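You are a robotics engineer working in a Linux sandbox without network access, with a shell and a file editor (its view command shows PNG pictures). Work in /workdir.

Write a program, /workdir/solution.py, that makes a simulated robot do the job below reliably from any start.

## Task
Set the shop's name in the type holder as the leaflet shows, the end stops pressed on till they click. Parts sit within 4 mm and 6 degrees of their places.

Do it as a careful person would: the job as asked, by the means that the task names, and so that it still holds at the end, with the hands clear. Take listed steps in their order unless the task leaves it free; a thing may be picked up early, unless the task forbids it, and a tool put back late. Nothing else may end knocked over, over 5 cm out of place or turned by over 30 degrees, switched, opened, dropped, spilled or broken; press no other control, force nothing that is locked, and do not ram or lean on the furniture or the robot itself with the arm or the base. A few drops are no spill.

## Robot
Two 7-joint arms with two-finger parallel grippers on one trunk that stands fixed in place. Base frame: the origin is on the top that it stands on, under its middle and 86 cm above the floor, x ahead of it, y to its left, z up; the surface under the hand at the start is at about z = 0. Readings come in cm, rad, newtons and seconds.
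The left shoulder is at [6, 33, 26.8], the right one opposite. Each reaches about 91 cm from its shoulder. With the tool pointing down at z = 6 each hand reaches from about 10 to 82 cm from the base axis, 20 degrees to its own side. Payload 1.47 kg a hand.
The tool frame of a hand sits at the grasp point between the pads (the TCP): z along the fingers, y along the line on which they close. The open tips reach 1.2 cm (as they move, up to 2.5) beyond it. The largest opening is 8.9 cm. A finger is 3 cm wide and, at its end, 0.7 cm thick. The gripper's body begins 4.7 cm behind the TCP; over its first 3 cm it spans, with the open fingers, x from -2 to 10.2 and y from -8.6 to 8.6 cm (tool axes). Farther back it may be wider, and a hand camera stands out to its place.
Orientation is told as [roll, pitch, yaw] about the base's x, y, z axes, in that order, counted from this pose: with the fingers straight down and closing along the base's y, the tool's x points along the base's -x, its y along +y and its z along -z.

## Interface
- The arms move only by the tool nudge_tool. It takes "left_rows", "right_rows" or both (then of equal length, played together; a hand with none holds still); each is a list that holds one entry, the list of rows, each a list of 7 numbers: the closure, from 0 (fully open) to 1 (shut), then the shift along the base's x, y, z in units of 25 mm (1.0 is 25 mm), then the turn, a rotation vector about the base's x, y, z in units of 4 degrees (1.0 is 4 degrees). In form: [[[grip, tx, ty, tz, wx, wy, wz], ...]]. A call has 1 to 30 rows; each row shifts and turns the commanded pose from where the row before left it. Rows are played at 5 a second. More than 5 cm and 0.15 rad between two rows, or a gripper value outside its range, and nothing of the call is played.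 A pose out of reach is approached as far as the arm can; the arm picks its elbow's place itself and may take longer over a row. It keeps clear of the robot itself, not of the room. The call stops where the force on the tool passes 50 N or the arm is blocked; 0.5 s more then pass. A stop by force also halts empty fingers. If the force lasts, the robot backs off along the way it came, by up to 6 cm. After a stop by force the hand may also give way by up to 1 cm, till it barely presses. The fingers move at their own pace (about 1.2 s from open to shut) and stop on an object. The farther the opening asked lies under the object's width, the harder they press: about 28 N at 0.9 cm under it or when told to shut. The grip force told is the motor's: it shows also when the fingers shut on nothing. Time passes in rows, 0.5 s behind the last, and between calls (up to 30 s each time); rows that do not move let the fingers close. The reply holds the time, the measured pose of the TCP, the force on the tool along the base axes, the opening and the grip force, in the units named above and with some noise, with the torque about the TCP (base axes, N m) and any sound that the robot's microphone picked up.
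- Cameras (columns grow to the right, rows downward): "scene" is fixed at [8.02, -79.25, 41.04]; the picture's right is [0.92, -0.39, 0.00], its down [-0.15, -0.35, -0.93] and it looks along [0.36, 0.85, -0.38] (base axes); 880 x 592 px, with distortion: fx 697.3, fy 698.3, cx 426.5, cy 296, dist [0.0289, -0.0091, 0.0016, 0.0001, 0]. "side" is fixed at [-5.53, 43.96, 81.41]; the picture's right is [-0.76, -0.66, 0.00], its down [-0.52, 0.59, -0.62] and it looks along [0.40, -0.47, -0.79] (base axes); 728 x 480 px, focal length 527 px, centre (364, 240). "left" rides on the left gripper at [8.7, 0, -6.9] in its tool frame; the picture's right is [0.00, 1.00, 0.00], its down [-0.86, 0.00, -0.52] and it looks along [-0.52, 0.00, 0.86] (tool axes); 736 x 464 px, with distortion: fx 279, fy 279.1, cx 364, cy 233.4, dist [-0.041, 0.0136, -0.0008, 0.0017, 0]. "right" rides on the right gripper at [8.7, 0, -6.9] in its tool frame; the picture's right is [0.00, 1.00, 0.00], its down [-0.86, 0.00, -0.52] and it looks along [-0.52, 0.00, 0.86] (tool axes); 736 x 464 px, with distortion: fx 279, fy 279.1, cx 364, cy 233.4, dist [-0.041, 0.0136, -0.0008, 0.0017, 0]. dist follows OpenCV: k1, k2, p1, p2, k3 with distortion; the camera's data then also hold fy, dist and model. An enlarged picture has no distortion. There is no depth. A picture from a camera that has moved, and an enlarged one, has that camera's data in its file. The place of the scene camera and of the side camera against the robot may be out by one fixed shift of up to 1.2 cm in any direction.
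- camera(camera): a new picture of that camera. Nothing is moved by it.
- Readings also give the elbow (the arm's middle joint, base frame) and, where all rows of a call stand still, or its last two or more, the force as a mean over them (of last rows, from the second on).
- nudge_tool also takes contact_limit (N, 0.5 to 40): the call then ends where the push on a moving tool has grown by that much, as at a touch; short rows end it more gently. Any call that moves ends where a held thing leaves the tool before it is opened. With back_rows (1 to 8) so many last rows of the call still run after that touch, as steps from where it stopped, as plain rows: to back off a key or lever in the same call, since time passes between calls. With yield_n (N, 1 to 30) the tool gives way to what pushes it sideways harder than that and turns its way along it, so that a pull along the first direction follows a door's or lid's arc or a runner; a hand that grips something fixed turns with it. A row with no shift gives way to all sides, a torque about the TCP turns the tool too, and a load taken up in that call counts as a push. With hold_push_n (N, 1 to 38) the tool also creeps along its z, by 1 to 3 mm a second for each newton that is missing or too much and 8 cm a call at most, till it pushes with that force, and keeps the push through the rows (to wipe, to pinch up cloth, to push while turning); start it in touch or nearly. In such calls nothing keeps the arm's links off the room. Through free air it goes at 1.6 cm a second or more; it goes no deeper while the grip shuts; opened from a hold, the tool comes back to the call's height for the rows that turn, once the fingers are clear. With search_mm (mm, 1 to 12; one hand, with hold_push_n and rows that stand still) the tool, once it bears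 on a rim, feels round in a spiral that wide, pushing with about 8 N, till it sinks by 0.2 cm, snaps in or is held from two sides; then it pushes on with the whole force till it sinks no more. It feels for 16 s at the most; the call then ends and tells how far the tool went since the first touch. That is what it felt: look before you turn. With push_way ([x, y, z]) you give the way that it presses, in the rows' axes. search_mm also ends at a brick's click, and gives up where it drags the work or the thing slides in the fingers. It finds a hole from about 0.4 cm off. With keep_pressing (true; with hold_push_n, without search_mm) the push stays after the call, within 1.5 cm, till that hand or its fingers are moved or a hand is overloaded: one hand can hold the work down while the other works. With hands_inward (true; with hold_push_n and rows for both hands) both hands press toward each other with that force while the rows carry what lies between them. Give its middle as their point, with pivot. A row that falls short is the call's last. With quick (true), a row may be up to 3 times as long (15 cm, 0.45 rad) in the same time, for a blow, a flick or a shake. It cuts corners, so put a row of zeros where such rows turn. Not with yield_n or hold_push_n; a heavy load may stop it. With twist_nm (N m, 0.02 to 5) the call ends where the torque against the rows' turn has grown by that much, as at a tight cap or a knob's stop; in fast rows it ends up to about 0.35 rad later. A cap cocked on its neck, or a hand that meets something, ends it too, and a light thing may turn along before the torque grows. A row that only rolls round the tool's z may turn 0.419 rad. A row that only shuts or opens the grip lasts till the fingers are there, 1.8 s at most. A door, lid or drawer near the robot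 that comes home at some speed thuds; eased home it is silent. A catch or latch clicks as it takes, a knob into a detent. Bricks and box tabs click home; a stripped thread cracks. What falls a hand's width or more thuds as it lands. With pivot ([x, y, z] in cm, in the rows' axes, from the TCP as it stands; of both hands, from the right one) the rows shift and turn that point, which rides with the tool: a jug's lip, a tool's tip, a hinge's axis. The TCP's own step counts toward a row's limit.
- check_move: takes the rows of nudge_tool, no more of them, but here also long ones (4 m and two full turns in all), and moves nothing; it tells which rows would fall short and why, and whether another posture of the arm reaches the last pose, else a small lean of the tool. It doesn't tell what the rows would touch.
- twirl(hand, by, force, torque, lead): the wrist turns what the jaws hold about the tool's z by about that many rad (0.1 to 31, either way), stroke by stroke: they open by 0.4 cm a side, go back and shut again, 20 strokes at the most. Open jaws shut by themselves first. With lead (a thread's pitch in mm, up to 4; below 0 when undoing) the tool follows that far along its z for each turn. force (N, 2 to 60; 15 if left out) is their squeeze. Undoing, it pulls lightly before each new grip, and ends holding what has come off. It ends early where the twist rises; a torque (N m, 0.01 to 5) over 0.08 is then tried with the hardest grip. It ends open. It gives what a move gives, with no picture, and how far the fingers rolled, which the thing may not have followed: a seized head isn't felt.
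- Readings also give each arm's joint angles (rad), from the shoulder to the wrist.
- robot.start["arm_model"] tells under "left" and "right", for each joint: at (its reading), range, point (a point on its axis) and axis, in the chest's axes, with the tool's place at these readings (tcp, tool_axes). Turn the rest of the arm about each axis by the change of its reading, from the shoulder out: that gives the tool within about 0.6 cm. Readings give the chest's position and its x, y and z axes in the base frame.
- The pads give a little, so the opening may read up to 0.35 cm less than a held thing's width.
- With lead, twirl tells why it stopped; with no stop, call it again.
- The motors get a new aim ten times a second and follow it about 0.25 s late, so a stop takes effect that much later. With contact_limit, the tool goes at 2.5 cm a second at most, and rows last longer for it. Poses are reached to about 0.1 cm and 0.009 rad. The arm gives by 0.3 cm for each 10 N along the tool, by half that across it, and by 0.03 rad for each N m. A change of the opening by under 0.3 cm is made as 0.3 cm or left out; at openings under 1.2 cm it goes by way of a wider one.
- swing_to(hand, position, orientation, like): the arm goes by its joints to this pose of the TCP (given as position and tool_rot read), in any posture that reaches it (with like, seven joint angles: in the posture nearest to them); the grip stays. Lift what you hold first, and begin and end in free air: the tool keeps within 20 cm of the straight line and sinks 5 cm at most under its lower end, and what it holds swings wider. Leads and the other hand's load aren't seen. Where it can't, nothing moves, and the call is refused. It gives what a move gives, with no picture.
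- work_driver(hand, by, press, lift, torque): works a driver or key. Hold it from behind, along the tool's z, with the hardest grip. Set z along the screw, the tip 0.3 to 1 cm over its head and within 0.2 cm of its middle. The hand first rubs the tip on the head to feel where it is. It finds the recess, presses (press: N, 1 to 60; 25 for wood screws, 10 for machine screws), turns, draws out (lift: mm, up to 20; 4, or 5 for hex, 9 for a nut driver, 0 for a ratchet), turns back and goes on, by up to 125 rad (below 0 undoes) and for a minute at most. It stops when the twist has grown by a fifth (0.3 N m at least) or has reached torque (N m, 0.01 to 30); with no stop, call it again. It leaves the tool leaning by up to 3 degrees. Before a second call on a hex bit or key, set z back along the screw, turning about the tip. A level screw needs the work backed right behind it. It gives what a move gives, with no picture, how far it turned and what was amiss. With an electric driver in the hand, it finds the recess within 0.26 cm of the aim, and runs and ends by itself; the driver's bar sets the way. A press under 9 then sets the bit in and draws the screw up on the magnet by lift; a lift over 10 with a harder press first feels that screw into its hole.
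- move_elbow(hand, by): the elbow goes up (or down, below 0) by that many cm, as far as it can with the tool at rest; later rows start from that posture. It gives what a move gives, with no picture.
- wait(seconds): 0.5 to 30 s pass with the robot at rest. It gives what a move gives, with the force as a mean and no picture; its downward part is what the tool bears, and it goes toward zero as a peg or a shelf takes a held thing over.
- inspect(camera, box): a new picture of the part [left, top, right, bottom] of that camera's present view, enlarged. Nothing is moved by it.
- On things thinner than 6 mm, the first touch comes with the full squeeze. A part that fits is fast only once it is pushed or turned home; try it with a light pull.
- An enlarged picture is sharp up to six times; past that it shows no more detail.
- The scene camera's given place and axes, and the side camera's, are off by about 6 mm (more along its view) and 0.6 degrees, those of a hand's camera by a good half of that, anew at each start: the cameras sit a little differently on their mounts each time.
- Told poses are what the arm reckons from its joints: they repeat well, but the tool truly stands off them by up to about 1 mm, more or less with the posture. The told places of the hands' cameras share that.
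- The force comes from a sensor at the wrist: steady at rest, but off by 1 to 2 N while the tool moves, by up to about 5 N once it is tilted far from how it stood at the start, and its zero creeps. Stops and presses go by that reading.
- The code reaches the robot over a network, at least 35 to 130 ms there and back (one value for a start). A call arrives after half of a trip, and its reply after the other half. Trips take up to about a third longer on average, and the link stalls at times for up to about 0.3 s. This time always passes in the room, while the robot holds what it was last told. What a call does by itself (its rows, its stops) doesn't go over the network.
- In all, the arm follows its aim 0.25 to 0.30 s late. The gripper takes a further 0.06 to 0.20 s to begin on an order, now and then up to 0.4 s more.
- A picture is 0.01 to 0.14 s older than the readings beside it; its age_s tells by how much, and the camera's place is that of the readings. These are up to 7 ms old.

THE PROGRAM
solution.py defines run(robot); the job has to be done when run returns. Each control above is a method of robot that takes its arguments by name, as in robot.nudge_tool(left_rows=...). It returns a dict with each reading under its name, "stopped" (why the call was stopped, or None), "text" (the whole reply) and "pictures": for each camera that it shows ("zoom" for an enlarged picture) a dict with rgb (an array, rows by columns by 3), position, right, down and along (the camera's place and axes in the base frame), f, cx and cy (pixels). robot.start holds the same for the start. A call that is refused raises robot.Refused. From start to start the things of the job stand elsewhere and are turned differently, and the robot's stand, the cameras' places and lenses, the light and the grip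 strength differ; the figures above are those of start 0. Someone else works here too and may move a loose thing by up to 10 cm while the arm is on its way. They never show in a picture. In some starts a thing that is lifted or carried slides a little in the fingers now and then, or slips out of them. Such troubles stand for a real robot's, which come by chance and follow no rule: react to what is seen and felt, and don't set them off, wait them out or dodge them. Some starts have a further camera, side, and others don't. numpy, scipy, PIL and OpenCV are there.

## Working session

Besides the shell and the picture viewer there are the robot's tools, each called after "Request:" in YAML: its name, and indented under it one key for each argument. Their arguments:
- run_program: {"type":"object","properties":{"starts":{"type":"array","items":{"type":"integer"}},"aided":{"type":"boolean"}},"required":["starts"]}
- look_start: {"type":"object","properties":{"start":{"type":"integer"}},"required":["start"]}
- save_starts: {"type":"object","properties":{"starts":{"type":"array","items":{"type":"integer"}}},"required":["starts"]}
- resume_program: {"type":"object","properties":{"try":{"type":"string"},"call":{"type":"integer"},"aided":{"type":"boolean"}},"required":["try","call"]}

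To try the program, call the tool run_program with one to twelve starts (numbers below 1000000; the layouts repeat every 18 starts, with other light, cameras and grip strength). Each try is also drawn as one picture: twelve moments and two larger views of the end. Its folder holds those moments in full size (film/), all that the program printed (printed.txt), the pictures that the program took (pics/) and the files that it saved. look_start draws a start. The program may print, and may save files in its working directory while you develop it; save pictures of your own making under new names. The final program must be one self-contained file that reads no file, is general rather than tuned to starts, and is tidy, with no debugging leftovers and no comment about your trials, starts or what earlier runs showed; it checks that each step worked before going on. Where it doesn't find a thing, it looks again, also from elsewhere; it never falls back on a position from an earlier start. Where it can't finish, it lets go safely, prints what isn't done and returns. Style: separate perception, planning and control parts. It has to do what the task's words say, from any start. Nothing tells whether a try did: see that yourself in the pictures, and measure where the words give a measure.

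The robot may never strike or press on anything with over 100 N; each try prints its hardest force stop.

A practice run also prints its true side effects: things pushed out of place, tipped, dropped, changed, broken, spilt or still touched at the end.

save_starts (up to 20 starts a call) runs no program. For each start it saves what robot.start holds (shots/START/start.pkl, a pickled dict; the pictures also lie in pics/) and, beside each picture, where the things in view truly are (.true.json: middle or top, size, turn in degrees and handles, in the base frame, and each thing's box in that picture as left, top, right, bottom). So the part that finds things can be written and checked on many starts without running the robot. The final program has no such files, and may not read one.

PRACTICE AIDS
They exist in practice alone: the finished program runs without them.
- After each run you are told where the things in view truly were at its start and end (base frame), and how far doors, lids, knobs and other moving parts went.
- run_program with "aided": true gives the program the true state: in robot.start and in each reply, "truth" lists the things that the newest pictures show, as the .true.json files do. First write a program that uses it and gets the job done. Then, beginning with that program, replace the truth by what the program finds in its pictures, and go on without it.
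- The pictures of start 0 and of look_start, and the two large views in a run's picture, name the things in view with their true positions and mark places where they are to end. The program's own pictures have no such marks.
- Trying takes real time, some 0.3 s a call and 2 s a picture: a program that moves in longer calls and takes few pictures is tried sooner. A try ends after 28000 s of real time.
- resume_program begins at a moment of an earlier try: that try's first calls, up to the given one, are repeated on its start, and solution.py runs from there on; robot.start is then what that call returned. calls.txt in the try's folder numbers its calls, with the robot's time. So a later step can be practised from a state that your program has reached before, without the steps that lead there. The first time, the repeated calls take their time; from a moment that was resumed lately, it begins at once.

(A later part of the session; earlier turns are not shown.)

```bash
cd /workdir && cat src/k_moves.py src/i_space.py src/j_views.py
```

```text
# --------------------------------------------------------------------------
# Planning: grasps and moves
# --------------------------------------------------------------------------

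HOVER = 5.5
MOST_DROP = 0.45
RELEASE_ROOM = 0.6
SET_DOWN_LEAN = 0.3


@dataclasses.dataclass
class Grasp:
    """A way to hold a piece: the tool's pose in the piece's frame, the axis that it closes along, its first opening."""

    pose: Pose
    axis: int
    opening: float
    cost: float


@dataclasses.dataclass
class Move:
    """One carry of a piece, to a slot or, without one, to a bare spot; the postures hover over both ends."""

    hand: str
    piece: Piece
    grasp: Grasp
    target: Pose
    slot: Slot
    pick_posture: np.ndarray
    put_posture: np.ndarray


def grip_width(name, axis):
    return 2 * body_half(name)[axis] + (RELIEF if axis == 2 and name != STOP else 0.0)


def way_out(tool):
    """The steepest way up that stays between the fingers."""
    return unit(EZ - tool.rot[:, 1] * tool.rot[2, 1])


def hand_gaps(space, pose, rots, places, opening, inward):
    """Clearance of the whole hand at tool poses that are given in the frame of a piece at this pose."""
    rots, places = pose.rot @ rots, pose.out(places)
    return np.minimum(space.finger_gaps(rots, places, opening, inward, 0.6), space.body_gaps(rots, places) - 0.5)


def shortfall(gaps, wanted, least):
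    """A cost that grows as gaps shrink under what is wanted, and bars those under the least."""
    return 3 * np.maximum(wanted - gaps, 0) + 20 * np.maximum(least + 0.1 - gaps, 0) + 20 * (gaps < least)


class GraspSearch:
    """Finds, for each way in which the fingers can point, where they best sit on a piece.

    ends are the poses that the piece takes, each with a function that rates tool poses in its frame.
    The pads have to cover least_area of the piece.
    """

    FACE = np.array(list(itertools.product(np.linspace(-0.95, 0.95, 20), repeat=2)))
    STEPS = np.array(list(itertools.product((0, -1, 1), repeat=2)), float)
    GRID = np.array(list(itertools.product(np.linspace(-1.5, 1.5, 7), np.linspace(-0.8, 0.8, 5))))

    def __init__(self, name, axis, ends, least_area=0.4):
        self.name, self.axis, self.ends, self.least_area = name, axis, ends, least_area
        closing, *plane = np.roll(np.eye(3), -axis, axis=0)
        self.face = self.FACE @ (plane * body_half(name))
        self.face_area = 4 * np.prod(plane @ body_half(name))
        self.middle = closing * (grip_width(name, axis) / 2 - body_half(name)[axis])
        ways = [math.cos(angle) * plane[0] + math.sin(angle) * plane[1] for angle in np.arange(48) * math.pi / 24]
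        rots = np.array([np.column_stack([np.cross(y, z), y, z]) for z in ways for y in (closing, -closing)])
        self.rots = rots[np.all([rots[:, :, 2] @ pose.rot[2] < -0.33 for pose, _ in ends], axis=0)]

    def _places(self, rots, seats):
        """Seats tell how far beside and beyond the piece's middle the fingertips are."""
        tip = finger_tip(grip_width(self.name, self.axis))
        return self.middle + rots[:, :, 0] * seats[:, :1] + rots[:, :, 2] * (seats[:, 1:] - tip)

    def _costs(self, seats):
        rots, flat = np.repeat(self.rots, seats.shape[1], 0), seats.reshape(-1, 2)
        beside = FINGER_HALF_WIDTH - 0.15 - np.abs(rots[:, :, 0] @ self.face.T - flat[:, :1])
        behind = flat[:, 1:] - 0.1 - rots[:, :, 2] @ self.face.T
        area = self.face_area * np.clip(np.minimum(beside, behind) / 0.1 + 0.5, 0, 1).mean(1)
        weak = 6 * self.least_area * np.maximum(1 / (area + 0.01) - 0.4, 0)
        costs = weak + 20 * (area < self.least_area) + 0.15 * np.abs(flat[:, 0])
        hopeful = area > 0.6 * self.least_area
        for _, rate in self.ends:
            costs[hopeful] += rate(rots[hopeful], self._places(rots, flat)[hopeful])
        return (costs + 100 * ~hopeful).reshape(seats.shape[:2])

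    def grasps(self, opening):
        if not len(self.rots):
            return []
        seats, rows = np.zeros((len(self.rots), 2)), np.arange(len(self.rots))
        for steps in (self.GRID, 0.25 * self.STEPS, 0.12 * self.STEPS, 0.06 * self.STEPS, 0.04 * self.STEPS):
            costs = self._costs(seats[:, None] + steps)
            seats = seats + steps[costs.argmin(1)]
        return [Grasp(Pose(rot, place), self.axis, opening, cost)
                for rot, place, cost in zip(self.rots, self._places(self.rots, seats), costs.min(1)[rows]) if cost < 20]


class Planner:
    """Plans the moves of one piece for one hand, with the other hand at rest.

    Each time that no move was found for the piece, smaller holds and closer gaps are allowed.
    """

    def __init__(self, hand, space, near, bench, piece):
        self.hand, self.space, self.near, self.bench, self.piece = hand, space, near, bench, piece

    def insertion(self, slot):
        """The best move straight into a slot, and by how much it is worse than one from a free place."""
        name, target = self.piece.name, slot.pose(self.bench.holder)
        rate = functools.partial(self._rate_slot, self.bench.is_tight(slot) or self.piece.impasses > 0)
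        end = (target, functools.partial(rate, target))
        ideal = min((grasp.cost for grasp in GraspSearch(name, 1, [end]).grasps(0.0)), default=0.0)
        options = []
        for flip in (0.0, math.pi) if name in SAME_UPSIDE_DOWN else (0.0,):
            turned = target @ Pose(yaw(flip))
            end = (turned, functools.partial(rate, turned))
            options += [(grasp, turned) for grasp in self._grasps(self.piece.pose, end, (1,))]
        best = (None, math.inf)
        for grasp, turned in sorted(options, key=lambda option: option[0].cost):
            if grasp.cost - ideal > best[1]:
                break
            pick = self.hover_posture(self.piece.pose @ grasp.pose, grasp.opening, self.near)
            put = pick and self.hover_posture(turned @ grasp.pose, BODY_DEPTH + RELEASE_ROOM, pick[0])
            if put and (excess := grasp.cost - ideal + 0.15 * (pick[1] + put[1])) < best[1]:
                best = (Move(self.hand, self.piece, grasp, turned, slot, pick[0], put[0]), excess)
        return best

    def staging(self, pose, turns_left):
        """A move to a bare spot that stands the piece up, or from which so many more moves will."""
        upright = [np.eye(3)]
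        others = [turn(way * math.pi / 2) for way in (EX, -EX, EY, -EY)] + [turn(EX * math.pi)]
        for rot in sorted(others, key=lambda rot: -rot[2] @ pose.rot[2]) if turns_left else upright:
            if abs(rot[2] @ pose.rot[2]) < 0.5:
                rot = rot @ turn(SET_DOWN_LEAN * unit(np.cross(pose.rot[2], rot[2])))
            rest = Pose(rot, EZ * rest_height(self.piece.name, rot))
            for grasp in self._grasps(pose, (rest, functools.partial(self._rate_bare, rest)), range(3))[:14]:
                pick = self.hover_posture(pose @ grasp.pose, grasp.opening, self.near)
                for target, put in itertools.islice(self.puts(rest, grasp.pose, pick[0]), 3) if pick else ():
                    if not turns_left or self.staging(fallen_flat(self.piece.name, target), turns_left - 1):
                        return Move(self.hand, self.piece, grasp, target, None, pick[0], put)
        return None

    def puts(self, rest, grasp, near):
        """Poses on bare spots at which this grasp can set the piece down, each with its hover posture."""
        tool, start = rest @ grasp, self.space.arm.tool(near)
        options = []
        for spot, cost in self._bare_spots(start.pos):
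            for angle in np.arange(12) * math.pi / 6:
                frame = flat_pose(*spot, angle)
                options.append((cost + 0.6 * np.linalg.norm(start.step_to(frame @ tool)[3:]), frame))
        frames = [frame for _, frame in sorted(options, key=lambda option: option[0])]
        if not frames:
            return
        rots, places = np.array([f.rot @ tool.rot for f in frames]), np.array([f.out(tool.pos) for f in frames])
        raised = hand_gaps(self.space, Pose(pos=EZ * 0.5), rots, places, 5.5, 1.6)
        found = []
        for frame in itertools.islice(itertools.compress(frames, raised > 0.45), 40):
            if put := self.hover_posture(frame @ tool, 4.0, near):
                found.append((put[1], len(found), frame @ rest, put[0]))
                if len(found) == 6:
                    break
        yield from ((target, posture) for _, _, target, posture in sorted(found))

    def hover_posture(self, tool, opening, near):
        """A posture over this tool pose from which the arm can go straight down to it, with its cost."""
        lift = way_out(tool) * HOVER
        if hand_gaps(self.space, Pose(), np.array([tool.rot] * 2), tool.pos + np.outer((0.5, 1), lift), opening, 0).min() < 0.05:
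            return None
        for posture, cost in self.space.postures(tool, near, 3):
            halfway = self.space.follow(posture, tool.shifted(lift / 2))
            hover = None if halfway is None else self.space.follow(halfway, tool.shifted(lift))
            if hover is not None:
                return hover, cost
        return None

    def _bare_spots(self, start):
        """A few spots on the bench top with room all round, each with a cost."""
        spots = self.bench.bare_spots
        room = Boxes(self.bench.boxes(self.piece)[1:]).distances(np.c_[spots, np.ones(len(spots))]).min(1)
        reach = np.linalg.norm(spots - self.space.arm.shoulder[:2], axis=1)
        costs = (0.8 * np.maximum(8 - room, 0) + 0.2 * np.maximum(np.abs(reach - 36) - 9, 0)
                 + 0.3 * np.maximum(20 - spots[:, 0], 0) + 0.05 * np.linalg.norm(spots - start[:2], axis=1))
        chosen = []
        for k in np.argsort(costs):
            if len(chosen) < 6 and room[k] > 3.5 and all(np.linalg.norm(spots[k] - spot) > 6 for spot, _ in chosen):
                chosen.append((spots[k], costs[k]))
        return chosen

    def _grasps(self, pose, end, axes):
        """Grasps that are clear both where the piece lies and at the other end, best first."""
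        grasps = []
        for axis in axes:
            if max(abs(pose.rot[2, axis]), abs(end[0].rot[2, axis])) > 0.75:
                continue
            for room, penalty in ((1.2, 0.0), (0.65, 1.0)):
                width = grip_width(self.piece.name, axis)
                rate = functools.partial(self._rate_pick, pose, width, room)
                search = GraspSearch(self.piece.name, axis, [(pose, rate), end], 0.4 / (1 + self.piece.impasses))
                found = search.grasps(width + room)
                for grasp in found:
                    grasp.cost += penalty + 1.5 * (axis == 2)
                grasps += found
                if any(grasp.cost < 2.0 for grasp in found):
                    break
        return sorted(grasps, key=lambda grasp: grasp.cost)

    def _rate_pick(self, pose, width, room, rots, places):
        gaps = hand_gaps(self.space, pose, rots, places, width + room, room / 2 + 0.15)
        lean = np.arccos(np.clip(-rots[:, :, 2] @ pose.rot[2], -1, 1))
        costs = shortfall(gaps, 0.5, 0.1 - 0.06 * self.piece.impasses) + lean ** 2
        for failed in self.piece.failed_picks:
            alike = np.abs(np.einsum("ij,nij->nj", failed.rot, pose.rot @ rots)).min(1) > 0.95
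            costs += 3.0 * alike * np.maximum(1 - np.linalg.norm(pose.out(places) - failed.pos, axis=1), 0)
        return costs

    def _rate_slot(self, may_drop, target, rots, places):
        def gaps(drop):
            return hand_gaps(self.space, target.shifted(EZ * drop), rots, places, BODY_DEPTH + RELEASE_ROOM, 0.5)

        lean = np.arccos(np.clip(-rots[:, 2, 2], -1, 1))
        seated = shortfall(gaps(0.0), 0.25, 0.05)
        if self.piece.name == STOP:
            return seated + 12 * lean ** 2 + 2 * np.abs(places[:, 0])
        dropped = shortfall(gaps(MOST_DROP), 0.25, 0.05) + 1.5 if may_drop else np.inf
        return np.minimum(seated, dropped) + 3 * lean ** 2

    def _rate_bare(self, rest, rots, places):
        centres, halves = hand_boxes(3.0)
        corners = (centres[:, None] + halves[:, None] * CORNERS).reshape(-1, 3)
        ups, heights = np.einsum("j,njk->nk", rest.rot[2], rots), rest.out(places)[:, 2]
        balls = Space.HAND_BALLS
        gaps = heights + np.minimum((ups @ corners.T).min(1), (ups @ balls[:, :3].T - balls[:, 3]).min(1) - 0.5)
        return shortfall(gaps, 0.5, 0.15) + np.arccos(np.clip(-ups[:, 2], -1, 1)) ** 2


def best_move(planners, slot):
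    """The next move for a piece: into its slot if a good grasp allows it, else to a bare spot."""
    piece, direct, excess = planners[0].piece, None, math.inf
    for planner in planners if piece.face_up and piece.name == slot.name else ():
        direct, excess = min((direct, excess), planner.insertion(slot), key=lambda option: option[1])
        if excess < 2.5:
            break
    if direct is not None and (excess < 3.2 or piece.moves > 1):
        return direct
    stagings = (planner.staging(piece.pose, turns) for turns in range(3) for planner in planners)
    return next(filter(None, stagings), direct)


def least_drop(space, tool):
    """How far above this pose the tool must stay for the fingers to keep clear; None if that is too far."""
    drops = np.arange(0.0, MOST_DROP + 0.12, 0.05)
    gaps = space.finger_gaps(np.tile(tool.rot, (len(drops), 1, 1)), tool.pos + drops[:, None] * EZ,
                             BODY_DEPTH + RELEASE_ROOM, 0.5)
    return next((drop for drop, gap in zip(drops, gaps) if gap > min(0.08, gaps.max() - 0.01) > -0.05), None)


class Space:
    """The free space of one arm among the room's boxes, the mast and the other arm."""

    HAND_BALLS = spheres(HAND_CAPSULES)
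    JOINT_WEIGHTS = np.array([1.0, 1.0, 0.7, 0.7, 0.5, 0.5, 0.3])
    ARM_GAP = 0.7
    ROUTE_GAP = 1.5

    def __init__(self, arm, room, other_arm, other_posture):
        self.arm = arm
        self.room = Boxes(room)
        other_hand = other_arm.tool(other_posture).out([(0, y, -2) for y in (-4, 0, 4)])
        self.fixed = np.vstack([spheres(MAST_CAPSULES), np.c_[other_hand, np.full(3, 5.5)],
                                np.c_[other_arm.ball_centres(other_posture)[0], other_arm.balls[:, 3] + 1.0]])
        self.opaque = np.vstack([self.fixed, arm.balls[arm.ball_links < 2] + np.r_[arm.shoulder, 0.0]])
        self.barred = np.vstack([self.fixed, *(FOOT_ROOM + np.r_[owner.shoulder, 0.0] for owner in (arm, other_arm))])

    def finger_gaps(self, rots, places, opening, inward=0.0, enough=3.0):
        """Clearance of the fingers and the palm at each tool pose."""
        centres, halves = hand_boxes(opening, inward)
        balls = self.barred[np.linalg.norm(self.barred[:, None, :3] - places, axis=2).min(1) < 24]
        local = np.einsum("nbi,nij->nbj", balls[:, :3] - places[:, None], rots)
        robot = box_distance(local[:, :, None] - centres, halves) - balls[:, 3:] - self.ARM_GAP
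        return np.minimum(self.room.gaps(rots, places, centres, halves, enough), robot.min(axis=(1, 2), initial=enough))

    def body_gaps(self, rots, places):
        """Clearance of the gripper's body and camera at each tool pose."""
        centres = np.einsum("nij,kj->nki", rots, self.HAND_BALLS[:, :3]) + places[:, None]
        radii = self.HAND_BALLS[:, 3]
        return np.minimum((self.room.distances(centres).min(-1) - radii).min(1), ball_gaps(centres, radii, self.barred))

    def arm_gaps(self, postures):
        """Clearance of the links and the gripper's body in each posture."""
        centres, radii = self.arm.ball_centres(postures), self.arm.balls[:, 3]
        moving = self.arm.ball_links >= 2
        a, b, apart = self.arm.ball_pairs
        own = (np.linalg.norm(centres[:, a] - centres[:, b], axis=2) - apart).min(1)
        room = (self.room.distances(centres[:, moving]).min(-1) - radii[moving]).min(1)
        return np.minimum.reduce([own, room, ball_gaps(centres[:, moving], radii[moving], self.fixed)])

    def postures(self, tool, near, count=1):
        """The best few clear postures for a tool pose that differ from one another, with their costs."""
        options = self.arm.postures(tool)
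        costs = self.arm.strain(options) + 0.5 * np.abs(options - near) @ self.JOINT_WEIGHTS
        order = np.argsort(costs)[:240:2]
        options, costs = options[order], costs[order]
        chosen = []
        for first in range(0, len(options), 30):
            batch = slice(first, first + 30)
            gaps = self.arm_gaps(options[batch])
            rated = costs[batch] + 0.5 * np.maximum(2.5 - gaps, 0)
            for k in np.argsort(rated):
                posture = options[batch][k]
                if gaps[k] > self.ARM_GAP and all(np.abs(posture - other).max() > 0.6 for other, _ in chosen):
                    chosen.append((posture, rated[k]))
                    if len(chosen) == count:
                        return chosen
        return chosen

    def follow(self, posture, tool):
        """The clear posture for a tool pose close by, or None where the arm would have to swing round."""
        options = self.arm.postures(tool, margin=0.04)
        change = np.linalg.norm(options - posture, axis=1)
        order = [k for k in np.argsort(change)[:4] if change[k] < 0.9]
        clear = [k for k, gap in zip(order, self.arm_gaps(options[order])) if gap > self.ARM_GAP] if order else []
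        return options[clear[0]] if clear else None

    def gaps(self, postures, opening, load=None):
        """Clearance of the whole arm and of its load (pose in the tool, half sizes) in each posture."""
        rots, places = self.arm.tools(postures)
        gaps = np.minimum(self.arm_gaps(postures), self.finger_gaps(rots, places, opening, enough=2.0))
        if load is not None:
            pose, half = load
            held = self.room.gaps(rots @ pose.rot, rots @ pose.pos + places, np.zeros((1, 3)), half[None], 2.0)
            gaps = np.minimum(gaps, held)
        return gaps

    def _leg_is_clear(self, a, b, opening, load):
        count = int(np.abs(b - a) @ self.JOINT_WEIGHTS / 0.06) + 3
        gaps = self.gaps(np.linspace(a, b, count), opening, load)
        steps = np.arange(count) * 0.1 - 0.25
        return np.all(gaps > np.minimum(np.minimum(gaps[0] + steps, gaps[-1] + steps[::-1]), self.ROUTE_GAP))

    def route(self, start, goal, opening, load=None, attempt=0):
        """Postures that lead to the goal by straight, clear joint moves, others at each attempt; None without any."""
        random = np.random.default_rng(attempt)
        sides, ends = ([[start]], [[goal]]), (start, goal)
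        if attempt < 2 and self._leg_is_clear(start, goal, opening, load):
            return self._short_legs([start, goal])
        for spread in (0.12, 0.25, 0.4, 0.6, 0.8):
            share = random.uniform(0.0, 1.0, (80, 1))
            vias = ends[0] + share * (ends[1] - ends[0]) + random.normal(0, spread, (80, 7))
            vias = np.clip(vias, self.arm.limits[:, 0] + 0.15, self.arm.limits[:, 1] - 0.15)
            vias = vias[self.gaps(vias, opening, load) > 1.9]
            detour = sum(np.linalg.norm((vias - end) * self.JOINT_WEIGHTS, axis=1) for end in ends)
            for via in vias[np.argsort(detour + 0.02 * self.arm.tools(vias)[1][:, 2])[:10]]:
                links = [next((chain for chain in chains[:6] if self._leg_is_clear(chain[-1], via, opening, load)), None)
                         for chains in sides]
                if links[0] and links[1]:
                    return self._short_legs(links[0] + [via] + links[1][::-1])
                for chains, link in zip(sides, links):
                    if link:
                        chains.insert(1, link + [via])
        return None

    def _short_legs(self, path):
        """The path without its start, its legs split till the tool keeps near a straight line in each."""
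        out = []
        for a, b in zip(path, path[1:]):
            places = self.arm.tools(np.linspace(a, b, 11))[1]
            astray = np.linalg.norm(places - np.linspace(places[0], places[-1], 11), axis=1).max()
            if astray > 12 or places[:, 2].min() < min(places[0, 2], places[-1, 2]) - 3:
                out += self._short_legs([a, (a + b) / 2, b])
            else:
                out.append(b)
        return out

    def sees(self, eye, point, radius):
        """Whether nothing stands between the eye and a ball round the point."""
        way = unit(eye - point)
        steps = np.arange(radius + 0.3, np.linalg.norm(eye - point), 0.5)
        line = point + steps[:, None] * way
        return (self.room.distances(line).min() > 0.9 * min(radius, 1.3)
                and ball_gaps(line[None], np.full(len(line), radius), self.opaque)[0] > 0)


# --------------------------------------------------------------------------
# Planning: where to look from
# --------------------------------------------------------------------------

CAMERA_SLANT = math.acos(CAMERA_MOUNT.rot[2, 2])


def direction(azimuth, slant):
    """A unit vector that leans from straight up by slant, toward azimuth."""
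    return np.array([math.cos(azimuth) * math.sin(slant), math.sin(azimuth) * math.sin(slant), math.cos(slant)])


def upright_tool(azimuth, pitch=0.0):
    """Tool axes with the fingers down and the camera toward azimuth; pitch lowers the camera's side."""
    return yaw(azimuth) @ turn(EY * pitch) @ np.diag([1.0, -1.0, -1.0])


def viewpoints(space, near, point, azimuth, slant, distance, radius=1.8, leeway=0.8):
    """Postures from which the hand's camera sees a point from about this direction, best first."""
    options = itertools.product(np.array([0, -0.33, 0.33, -0.67, 0.67, -1, 1]) * leeway, (0, -0.2, -0.4),
                                (0, 5, 10), (0, -0.55, 0.55, -1.05, 1.05))
    options = sorted((3 * abs(a) + 5 * abs(b) + 0.15 * c + 0.7 * abs(d), a, b, c, d) for a, b, c, d in options)
    found = []
    for cost, round_by, steeper, farther, askew in options:
        while found and found[0][0] < cost + 2.5:
            yield found.pop(0)[1]
        eye = point + (distance + farther) * direction(azimuth + round_by, slant + steeper)
        if space.sees(eye, point, radius):
            rot = upright_tool(azimuth + round_by + askew, (slant + steeper - CAMERA_SLANT) * math.cos(askew))
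            tool = Pose(rot, eye - rot @ CAMERA_MOUNT.pos)
            if space.body_gaps(rot[None], tool.pos[None])[0] > 2 and space.finger_gaps(
                    rot[None], tool.pos[None], FULL_OPENING)[0] > 2:
                found += [(cost + effort, posture) for posture, effort in space.postures(tool, near)]
                found.sort(key=lambda item: item[0])
    yield from (posture for _, posture in found)
```

```bash
cd /workdir && cat src/q_handling.py src/m_rig.py src/n_travel.py
```

```text
# --------------------------------------------------------------------------
# Control: handling the pieces
# --------------------------------------------------------------------------

class Handling:
    """Carries out moves. While a piece is in a hand, held is its pose in that tool."""

    # How freely a piece may have shifted and turned: about the base's axes, or across, along and up the fingers' gap.
    ON_BENCH = (1, 1, 0.05, 0.02, 0.02, 0.3)
    SLIDING = (0.005, 0.1, 1, 0.005, 0.003, 0.005)
    SWIVELLING = (0.1, 0.1, 1, 0.005, 0.4, 0.005)

    def __init__(self, rig, bench, travel, scout):
        self.rig, self.bench, self.travel, self.scout = rig, bench, travel, scout
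        self.hand = self.piece = self.held = None

    def carry_out(self, move):
        self._pick(move)
        if not self.travel.go(self.hand, move.put_posture, self.piece, self.held):
            raise Setback(f"no way was found for the {self.piece.name}")
        self._look_at_load()
        if move.slot is None:
            self._set_down(move.target)
        else:
            self._insert(move)

    def _pose(self):
        return self.rig.tool(self.hand) @ self.held

    def _check_load(self):
        if not self.rig.holds(self.hand):
            raise Setback(f"the {self.piece.name} slipped out")

    def _bring(self, pose, stride, limit):
        """Moves the held piece to a pose; tells whether it touched something on the way."""
        stopped = self.rig.move(self.hand, pose @ self.held.inv(), stride, contact_limit=limit)
        self._check_load()
        return bool(stopped)

    def _pick(self, move):
        rig, hand, piece, grasp = self.rig, move.hand, move.piece, move.grasp
        rig.grip(hand, grasp.opening)
        if not self.travel.go(hand, move.pick_posture):
            piece.failed_picks.append(piece.pose @ grasp.pose)
            raise Setback(f"no way was found to the {piece.name}")
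        seen = self.scout.refit(hand, piece, 0.4, [self.ON_BENCH], 0.55 if piece.failed_picks else 0.68)
        if seen is None:
            piece.failed_picks.append(piece.pose @ grasp.pose)
            self.scout.read(piece)
            raise Setback(f"the {piece.name} isn't where it was seen")
        piece.pose = seen
        tool = seen @ grasp.pose
        up = way_out(tool)
        blocked = rig.move(hand, tool.shifted(3.0 * up), 0.5, contact_limit=6) or rig.move(hand, tool, 0.2, contact_limit=4)
        width = None
        if np.linalg.norm(rig.tool(hand).pos - tool.pos) < (0.2 if blocked else 0.3):
            self.held = grasp.pose.inv()
            self.held.pos[::2] = rig.tool(hand).into(seen.pos)[::2]
            rig.grip(hand, 0.0)
            width = rig.opening(hand) + PAD_GIVE if rig.holds(hand) else None
        fits = width is not None and abs(width - grip_width(piece.name, grasp.axis)) < (0.22 if move.slot else 0.35)
        if fits and not (move.slot and self._held_crosswise(piece, width)):
            self.hand, self.piece = hand, piece
            piece.moves += 1
            piece.failed_picks, piece.impasses = [], 0
            rig.shift(hand, HOVER * up, 0.8)
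            self._check_load()
            return
        rig.grip(hand, grasp.opening)
        rig.shift(hand, HOVER * up, 0.8)
        if fits:
            piece.pose, piece.turned_by_touch = seen @ Pose(yaw(math.pi / 2)), True
            raise Setback(f"the {piece.name} stands a quarter turn from how it looked")
        piece.failed_picks.append(tool)
        self.scout.read(piece)
        raise Setback(f"the fingers didn't get round the {piece.name}")

    @staticmethod
    def _held_crosswise(piece, width):
        """Whether the grip's width shows that a near-square piece is held by its narrower side."""
        return piece.name in (STOP, "O") and not piece.turned_by_touch and width < BODY_DEPTH - 0.05

    def _look_at_load(self):
        """Finds how the piece sits between the fingers."""
        tool, piece = self.rig.tool(self.hand), self.piece
        up, closing = way_out(tool), tool.rot[:, 1]
        piece.pose = self._pose()
        seen = self.scout.refit(self.hand, piece, 0.5, [self.SLIDING, self.SWIVELLING], 0.5,
                                np.column_stack([np.cross(closing, up), closing, up]))
        self._check_load()
        if seen is None:
            raise Setback(f"the {piece.name} sits askew in the fingers")
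        self.held = tool.inv() @ seen

    def _let_go(self, room):
        rig, hand = self.rig, self.hand
        self.piece.pose = self._pose()
        rig.grip(hand, rig.opening(hand) + room)
        self.hand = self.piece = self.held = None
        rig.shift(hand, way_out(rig.tool(hand)) * HOVER, 0.8)

    def _set_down(self, target):
        piece = self.piece
        if not self._bring(target.shifted(1.5 * EZ), 0.5, 6):
            self._bring(target.shifted(-0.6 * EZ), 0.12, 3)
        self._let_go(1.6)
        piece.pose = fallen_flat(piece.name, piece.pose)
        self.scout.read(piece)

    def _insert(self, move):
        rig, bench, hand, piece, slot = self.rig, self.bench, self.hand, self.piece, move.slot
        holder = self.scout.holder_from(hand, move.target.pos)
        target = holder @ bench.holder.inv() @ move.target
        along = holder.rot[:, 0]
        drop = least_drop(self.travel.space(hand, piece), move.target @ self.held.inv())
        if drop is None:
            raise Setback(f"the {piece.name} has slid too far in the fingers")
        gap = 0.0 if piece.name == STOP else min(0.3, bench.room_after(slot) / 2)
        entry = target.shifted(-gap * along)
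        self._bring(entry.shifted(2.8 * EZ), 0.5, 6)
        if piece.name == STOP:
            self._press_on(target)
        else:
            self._bring(entry.shifted((drop or -0.25) * EZ), 0.13, 3)
            self._feel_in(move.target.pos[2] + (drop + RAIL_TOP - HOLDER_FLOOR) / 2 + 0.05)
            if gap > 0.12:
                self._close_up(target, along)
            self._let_go(RELEASE_ROOM)
        if piece.pose.pos[2] > move.target.pos[2] + 0.4 and bench.is_tight(slot):
            self._press_top(hand, target.out(EZ * (piece.half[2] + RELIEF)), (6,))
        piece.slot, piece.pose = slot, move.target
        if not self.scout.sees_set(hand, piece, target):
            name, piece.slot = piece.name, None
            self.scout.read(piece)
            raise Setback(f"the {name} doesn't show in its place")

    def _feel_in(self, height):
        """Works the held piece down under this height where it has come to bear on a rail or a neighbour."""
        for reach in (2.5, 2, 4):
            if self._pose().pos[2] < height:
                return
            self.rig.press(self.hand, 5, search_mm=reach)
            self._check_load()
        if self._pose().pos[2] > height:
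            raise Setback(f"the {self.piece.name} didn't go into the channel")

    def _close_up(self, target, along):
        """Slides the held piece along the channel against its neighbour, more firmly where it stops short."""
        self.rig.shift(self.hand, 0.1 * EZ)
        short = (target.pos - self._pose().pos) @ along
        for limit in (3, 6, 6):
            self._bring(self._pose().shifted((short + 0.5) * along), 0.08, limit)
            short = (target.pos - self._pose().pos) @ along
            if short < 0.1:
                return

    def _press_on(self, target):
        """Feels the held stop onto its pin and presses it till it clicks."""
        rig, hand, piece, clicks = self.rig, self.hand, self.piece, self.rig.clicks
        if not self._bring(target.shifted(1.5 * EZ), 0.15, 3):
            self._bring(target, 0.05, 3)
        for reach in (3, 5):
            rig.press(hand, 9, search_mm=reach)
            self._check_load()
            if rig.clicks > clicks or self._pose().pos[2] < target.pos[2] + 0.55:
                break
        else:
            raise Setback("the end stop didn't find its pin")
        if rig.clicks == clicks:
            rig.press(hand, 16)
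        self._let_go(RELEASE_ROOM)
        if rig.clicks == clicks:
            self._press_top(hand, self._stop_top(piece), (24, 31, 38, 38))
        if rig.clicks == clicks:
            self.scout.read(piece)
            raise Setback("the end stop didn't click")

    def press_again(self, place):
        """After a pop at this place: presses the end stop there home again, or takes it for loose."""
        rig, bench = self.rig, self.bench
        for stop in [piece for piece in bench.placed() if piece.name == STOP and np.linalg.norm(piece.pose.pos - place) < 8]:
            top, clicks = self._stop_top(stop), rig.clicks
            for hand, side in itertools.product(nearer_first(top), (0.0, math.pi)):
                if self.travel.reach(hand, Pose(upright_tool(heading(bench.holder) + side), top + 8 * EZ)):
                    self._press_top(hand, top, (16, 24, 31, 38, 38))
                    break
            if rig.clicks == clicks:
                stop.slot = None
                self.scout.read(stop)
                raise Setback("an end stop has come off")

    def _stop_top(self, stop):
        """Where the fingertips press on an end stop: in its middle, or farther out once there is type beside it."""
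        holder = self.bench.holder
        outward = holder.rot[:, 0] * np.sign(holder.into(stop.pose.pos)[0])
        return stop.pose.pos + EZ * stop.half[2] + outward * any(piece.name != STOP for piece in self.bench.placed())

    def _press_top(self, hand, top, forces):
        """Presses on the top of a piece with the shut fingertips, with each force in turn till it clicks."""
        rig, clicks = self.rig, self.rig.clicks
        rig.grip(hand, 0.0)
        tool = Pose(levelled(rig.tool(hand).rot), top + EZ * finger_tip(0.0))
        if not rig.move(hand, tool.shifted(1.5 * EZ), 0.5, contact_limit=6):
            rig.move(hand, tool.shifted(-0.8 * EZ), 0.12, contact_limit=3)
            for force in forces:
                if rig.clicks == clicks:
                    rig.press(hand, force)
        rig.move(hand, tool.shifted(4.0 * EZ), 0.8)
        rig.grip(hand, 3.0)

    def put_away(self):
        """After a setback: sets a piece that is still held down on a bare spot, or strikes off a lost one."""
        try:
            if self.piece is not None:
                self._carry_aside()
        finally:
            if self.piece is not None:
                self._give_up_load()

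    def _carry_aside(self):
        rig, hand, piece = self.rig, self.hand, self.piece
        if self._pose().pos[2] < 7.0:
            rig.shift(hand, way_out(rig.tool(hand)) * (8.0 - self._pose().pos[2]), 0.8)
        if not rig.holds(hand):
            return
        planner = Planner(hand, self.travel.space(hand, piece), rig.joints(hand), self.bench, piece)
        rot = levelled(self._pose().rot)
        for target, posture in planner.puts(Pose(rot, EZ * rest_height(piece.name, rot)), self.held.inv(), planner.near):
            if self.travel.go(hand, posture, piece, self.held):
                self._set_down(target)
                return

    def _give_up_load(self):
        """Lowers whatever the hand still holds till it touches something, and opens the hand."""
        rig, hand = self.rig, self.hand
        self.bench.strike_off(self.piece)
        if rig.holds(hand):
            rig.shift(hand, -EZ * self._pose().pos[2], 0.2, contact_limit=3)
            self._let_go(RELEASE_ROOM)
        self.hand = self.piece = self.held = None
        rig.grip(hand, 3.0)


# --------------------------------------------------------------------------
# Control: the robot's controls in terms of poses
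# --------------------------------------------------------------------------

class Setback(Exception):
    """A step didn't go as planned; the job looks again and carries on."""


class Rig:
    def __init__(self, robot):
        self.robot = robot
        self.state = robot.start
        chest = np.array(self.state["chest position"])
        self.arms = {hand: Arm(self.state["arm_model"][hand], chest) for hand in HANDS}
        self.aim = {hand: self.tool(hand) for hand in HANDS}
        self.closure = dict.fromkeys(HANDS, 0.0)
        self.mount_error = {hand: Pose() for hand in HANDS}
        self.wood = {hand: wood_tint(View(self.state["pictures"][hand])) for hand in HANDS}
        self.first_views = {hand: self._view(hand, self.state["pictures"][hand]) for hand in HANDS}
        self.clicks = 0
        self.pops = []

    def tool(self, hand):
        rot = Rotation.from_euler("xyz", self.state[hand + "_tool_rot"]).as_matrix() @ TOOL_DOWN
        return Pose(rot, self.state[hand + "_position"])

    def joints(self, hand):
        return np.array(self.state[hand + "_joint angles"])

    def opening(self, hand):
        return self.state[hand + "_opening"]

    def holds(self, hand):
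        return self.state[hand + "_gripper_force"] > 5.0 and self.opening(hand) > 0.8

    def stopped(self):
        return self.state["stopped"]

    def stands_in(self, hand, posture):
        arm = self.arms[hand]
        return np.linalg.norm(arm.tool(posture).pos - self.tool(hand).pos) < 1.0 and arm.alike(self.joints(hand), posture)

    def _call(self, control, **arguments):
        reply = getattr(self.robot, control)(**arguments)
        self.state = {**self.state, **reply}
        return reply

    def swing(self, hand, posture):
        """A straight joint move; tells whether the robot took it on."""
        tool = self.arms[hand].tool(posture)
        angles = Rotation.from_matrix(tool.rot @ TOOL_DOWN).as_euler("xyz")
        try:
            self._call("swing_to", hand=hand, position=tool.pos.tolist(), orientation=angles.tolist(),
                       like=posture.tolist())
        except self.robot.Refused:
            return False
        self.aim[hand] = self.tool(hand) if self.stopped() else tool
        return True

    def rows(self, hand, goal, stride):
        step = self.aim[hand].step_to(goal)
        count = min(30, int(max(np.linalg.norm(step[:3]) / stride, np.linalg.norm(step[3:]) / 0.1)) + 1)
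        return [[self.closure[hand], *(step[:3] / 2.5 / count), *(np.degrees(step[3:]) / 4 / count)]] * count

    def play(self, hand, rows, goal=None, **options):
        """Plays rows that lead to the goal; returns why they were stopped, if they were.

        Clicks are counted, and for each pop of a part that comes off the hand's place is noted.
        """
        reply = self._call("nudge_tool", **{hand + "_rows": [np.array(rows, float).tolist()]}, **options)
        stopped, heard = reply["stopped"], str(reply.get("heard"))
        self.clicks += "snap" in heard or "click" in heard
        self.pops += [self.tool(hand).pos] * ("pop" in heard)
        reached = goal is not None and not stopped and np.linalg.norm(self.tool(hand).pos - goal.pos) < 0.3
        self.aim[hand] = goal if reached else self.tool(hand)
        return stopped

    def move(self, hand, goal, stride=1.5, **options):
        return self.play(hand, self.rows(hand, goal, stride), goal, **options)

    def shift(self, hand, step, stride=1.5, **options):
        return self.move(hand, self.aim[hand].shifted(step), stride, **options)

    def press(self, hand, force, **options):
        """Presses straight down with this force."""
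        still = [[self.closure[hand], 0, 0, 0, 0, 0, 0]] * 6
        return self.play(hand, still, hold_push_n=force, push_way=[0, 0, -1], **options)

    def grip(self, hand, opening):
        closure = float(np.clip(1 - opening / FULL_OPENING, 0, 1))
        if closure != self.closure[hand]:
            self.closure[hand] = closure
            self.play(hand, [[closure, 0, 0, 0, 0, 0, 0]] * 2, self.aim[hand])

    def _view(self, hand, picture):
        """A hand camera's picture, with the parts of the robot that may hide things in it."""
        centres, halves = hand_boxes(self.opening(hand))
        fingers = Boxes([(self.tool(hand) @ Pose(pos=centre), half + 0.12) for centre, half in zip(centres[2:], halves[2:])])
        links = [spheres(MAST_CAPSULES)]
        for owner, arm in self.arms.items():
            balls = np.c_[arm.ball_centres(self.joints(owner))[0], arm.balls[:, 3] + 0.5]
            links.append(balls[arm.ball_links < (6 if owner == hand else 8)])
        links.append(np.c_[self.tool(OTHER[hand]).out([(0, y, -2) for y in (-4, 0, 4)]), np.full(3, 5.0)])
        return View(picture, self.mount_error[hand], self.wood[hand], fingers, np.vstack(links))

    def picture(self, hand):
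        return self._view(hand, self._call("camera", camera=hand)["pictures"][hand])

    def enlarged(self, hand, box):
        reply = self._call("inspect", camera=hand, box=[int(round(v)) for v in box])
        return self._view(hand, reply["pictures"]["zoom"])

    def close_up(self, hand, point, radius):
        """An enlarged picture of the ball round this point."""
        lens = self.first_views[hand]
        local = (self.tool(hand) @ CAMERA_MOUNT @ self.mount_error[hand]).into(point)
        size = np.array([lens.width, lens.height], float)
        half = size / 2 * np.clip(2 * radius * lens.focal[0] / local[2] / lens.height, 1 / 6, 1)
        middle = np.clip(lens.pixels(local), half, size - half)
        return self.enlarged(hand, [*(middle - half), *(middle + half)])


class Travel:
    """Moves an arm through the free space, with the other one at rest."""

    # Routes keep above a piece's height everywhere, for a piece may lie where none was seen.
    LOW_AIR = (Pose(pos=(30, 0, 0)), (150, 150, 2.4))

    def __init__(self, rig, bench):
        self.rig, self.bench = rig, bench
        self.rest = {}

    def space(self, hand, without=None):
        other = OTHER[hand]
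        return Space(self.rig.arms[hand], self.bench.boxes(without), self.rig.arms[other],
                     self.rest.get(other, self.rig.joints(other)))

    def go(self, hand, posture, piece=None, held=None):
        """Swings to a posture; held is the pose of the carried piece in the tool. Tells whether it got there."""
        other = OTHER[hand]
        if other in self.rest and not self.rig.stands_in(other, self.rest[other]):
            self.park(other)
        return self._follow_route(hand, posture, piece, held)

    def reach(self, hand, tool):
        options = self.space(hand).postures(tool, self.rig.joints(hand), 3)
        return any(self.go(hand, posture) for posture, _ in options)

    def park(self, hand):
        """Brings an arm to its rest, out to its own side."""
        rig = self.rig
        for _ in range(4):
            if hand in self.rest:
                options = [self.rest[hand]]
            else:
                tool = Pose(upright_tool(math.pi), (33, 52 * SIDE[hand], 24))
                options = [posture for posture, _ in self.space(hand).postures(tool, rig.joints(hand), 3)]
            for posture in options:
                if self._follow_route(hand, posture):
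                    self.rest[hand] = posture
                    return
            rig.shift(hand, 4 * EZ + 2 * EY * SIDE[hand], contact_limit=8)
        raise Setback(f"the {hand} arm found no way to its rest")

    def _follow_route(self, hand, posture, piece=None, held=None):
        rig, other = self.rig, OTHER[hand]
        space = Space(rig.arms[hand], [*self.bench.boxes(piece), self.LOW_AIR], rig.arms[other], rig.joints(other))
        for attempt in range(4):
            if space.gaps(rig.joints(hand)[None], rig.opening(hand))[0] < (space.ROUTE_GAP if attempt else 0.3):
                self._make_room(hand)
            path = space.route(rig.joints(hand), posture, rig.opening(hand), piece and (held, piece.half + RELIEF), attempt)
            if path and all(self._swing(hand, leg, piece) for leg in path):
                return True
        return False

    def _swing(self, hand, posture, piece, splits=3):
        """One leg of a route. A leg that is refused is split, and its shortest parts go by rows."""
        rig, stalled = self.rig, False
        if not rig.swing(hand, posture):
            if splits:
                halves = ((rig.joints(hand) + posture) / 2, posture)
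                return all(self._swing(hand, half, piece, splits - 1) for half in halves)
            tool = rig.arms[hand].tool(posture)
            rig.move(hand, tool, 0.5, contact_limit=8)
            stalled = np.linalg.norm(rig.tool(hand).pos - tool.pos) > 0.3
        if piece is not None and not rig.holds(hand):
            raise Setback(f"the {piece.name} slipped out on the way")
        if rig.stopped():
            self.bench.in_doubt = True
            raise Setback(f"the {hand} arm met something")
        return not stalled and rig.stands_in(hand, posture)

    def _make_room(self, hand):
        """Draws a hand that stands cramped up and away from the nearer of the arms' feet."""
        place = self.rig.tool(hand).pos
        away = min(((place - foot) * (1, 1, 0) for foot in self.bench.feet), key=np.linalg.norm)
        self.rig.shift(hand, 2.5 * EZ + 2.0 * unit(away) * (place[0] < 35), contact_limit=6)
```

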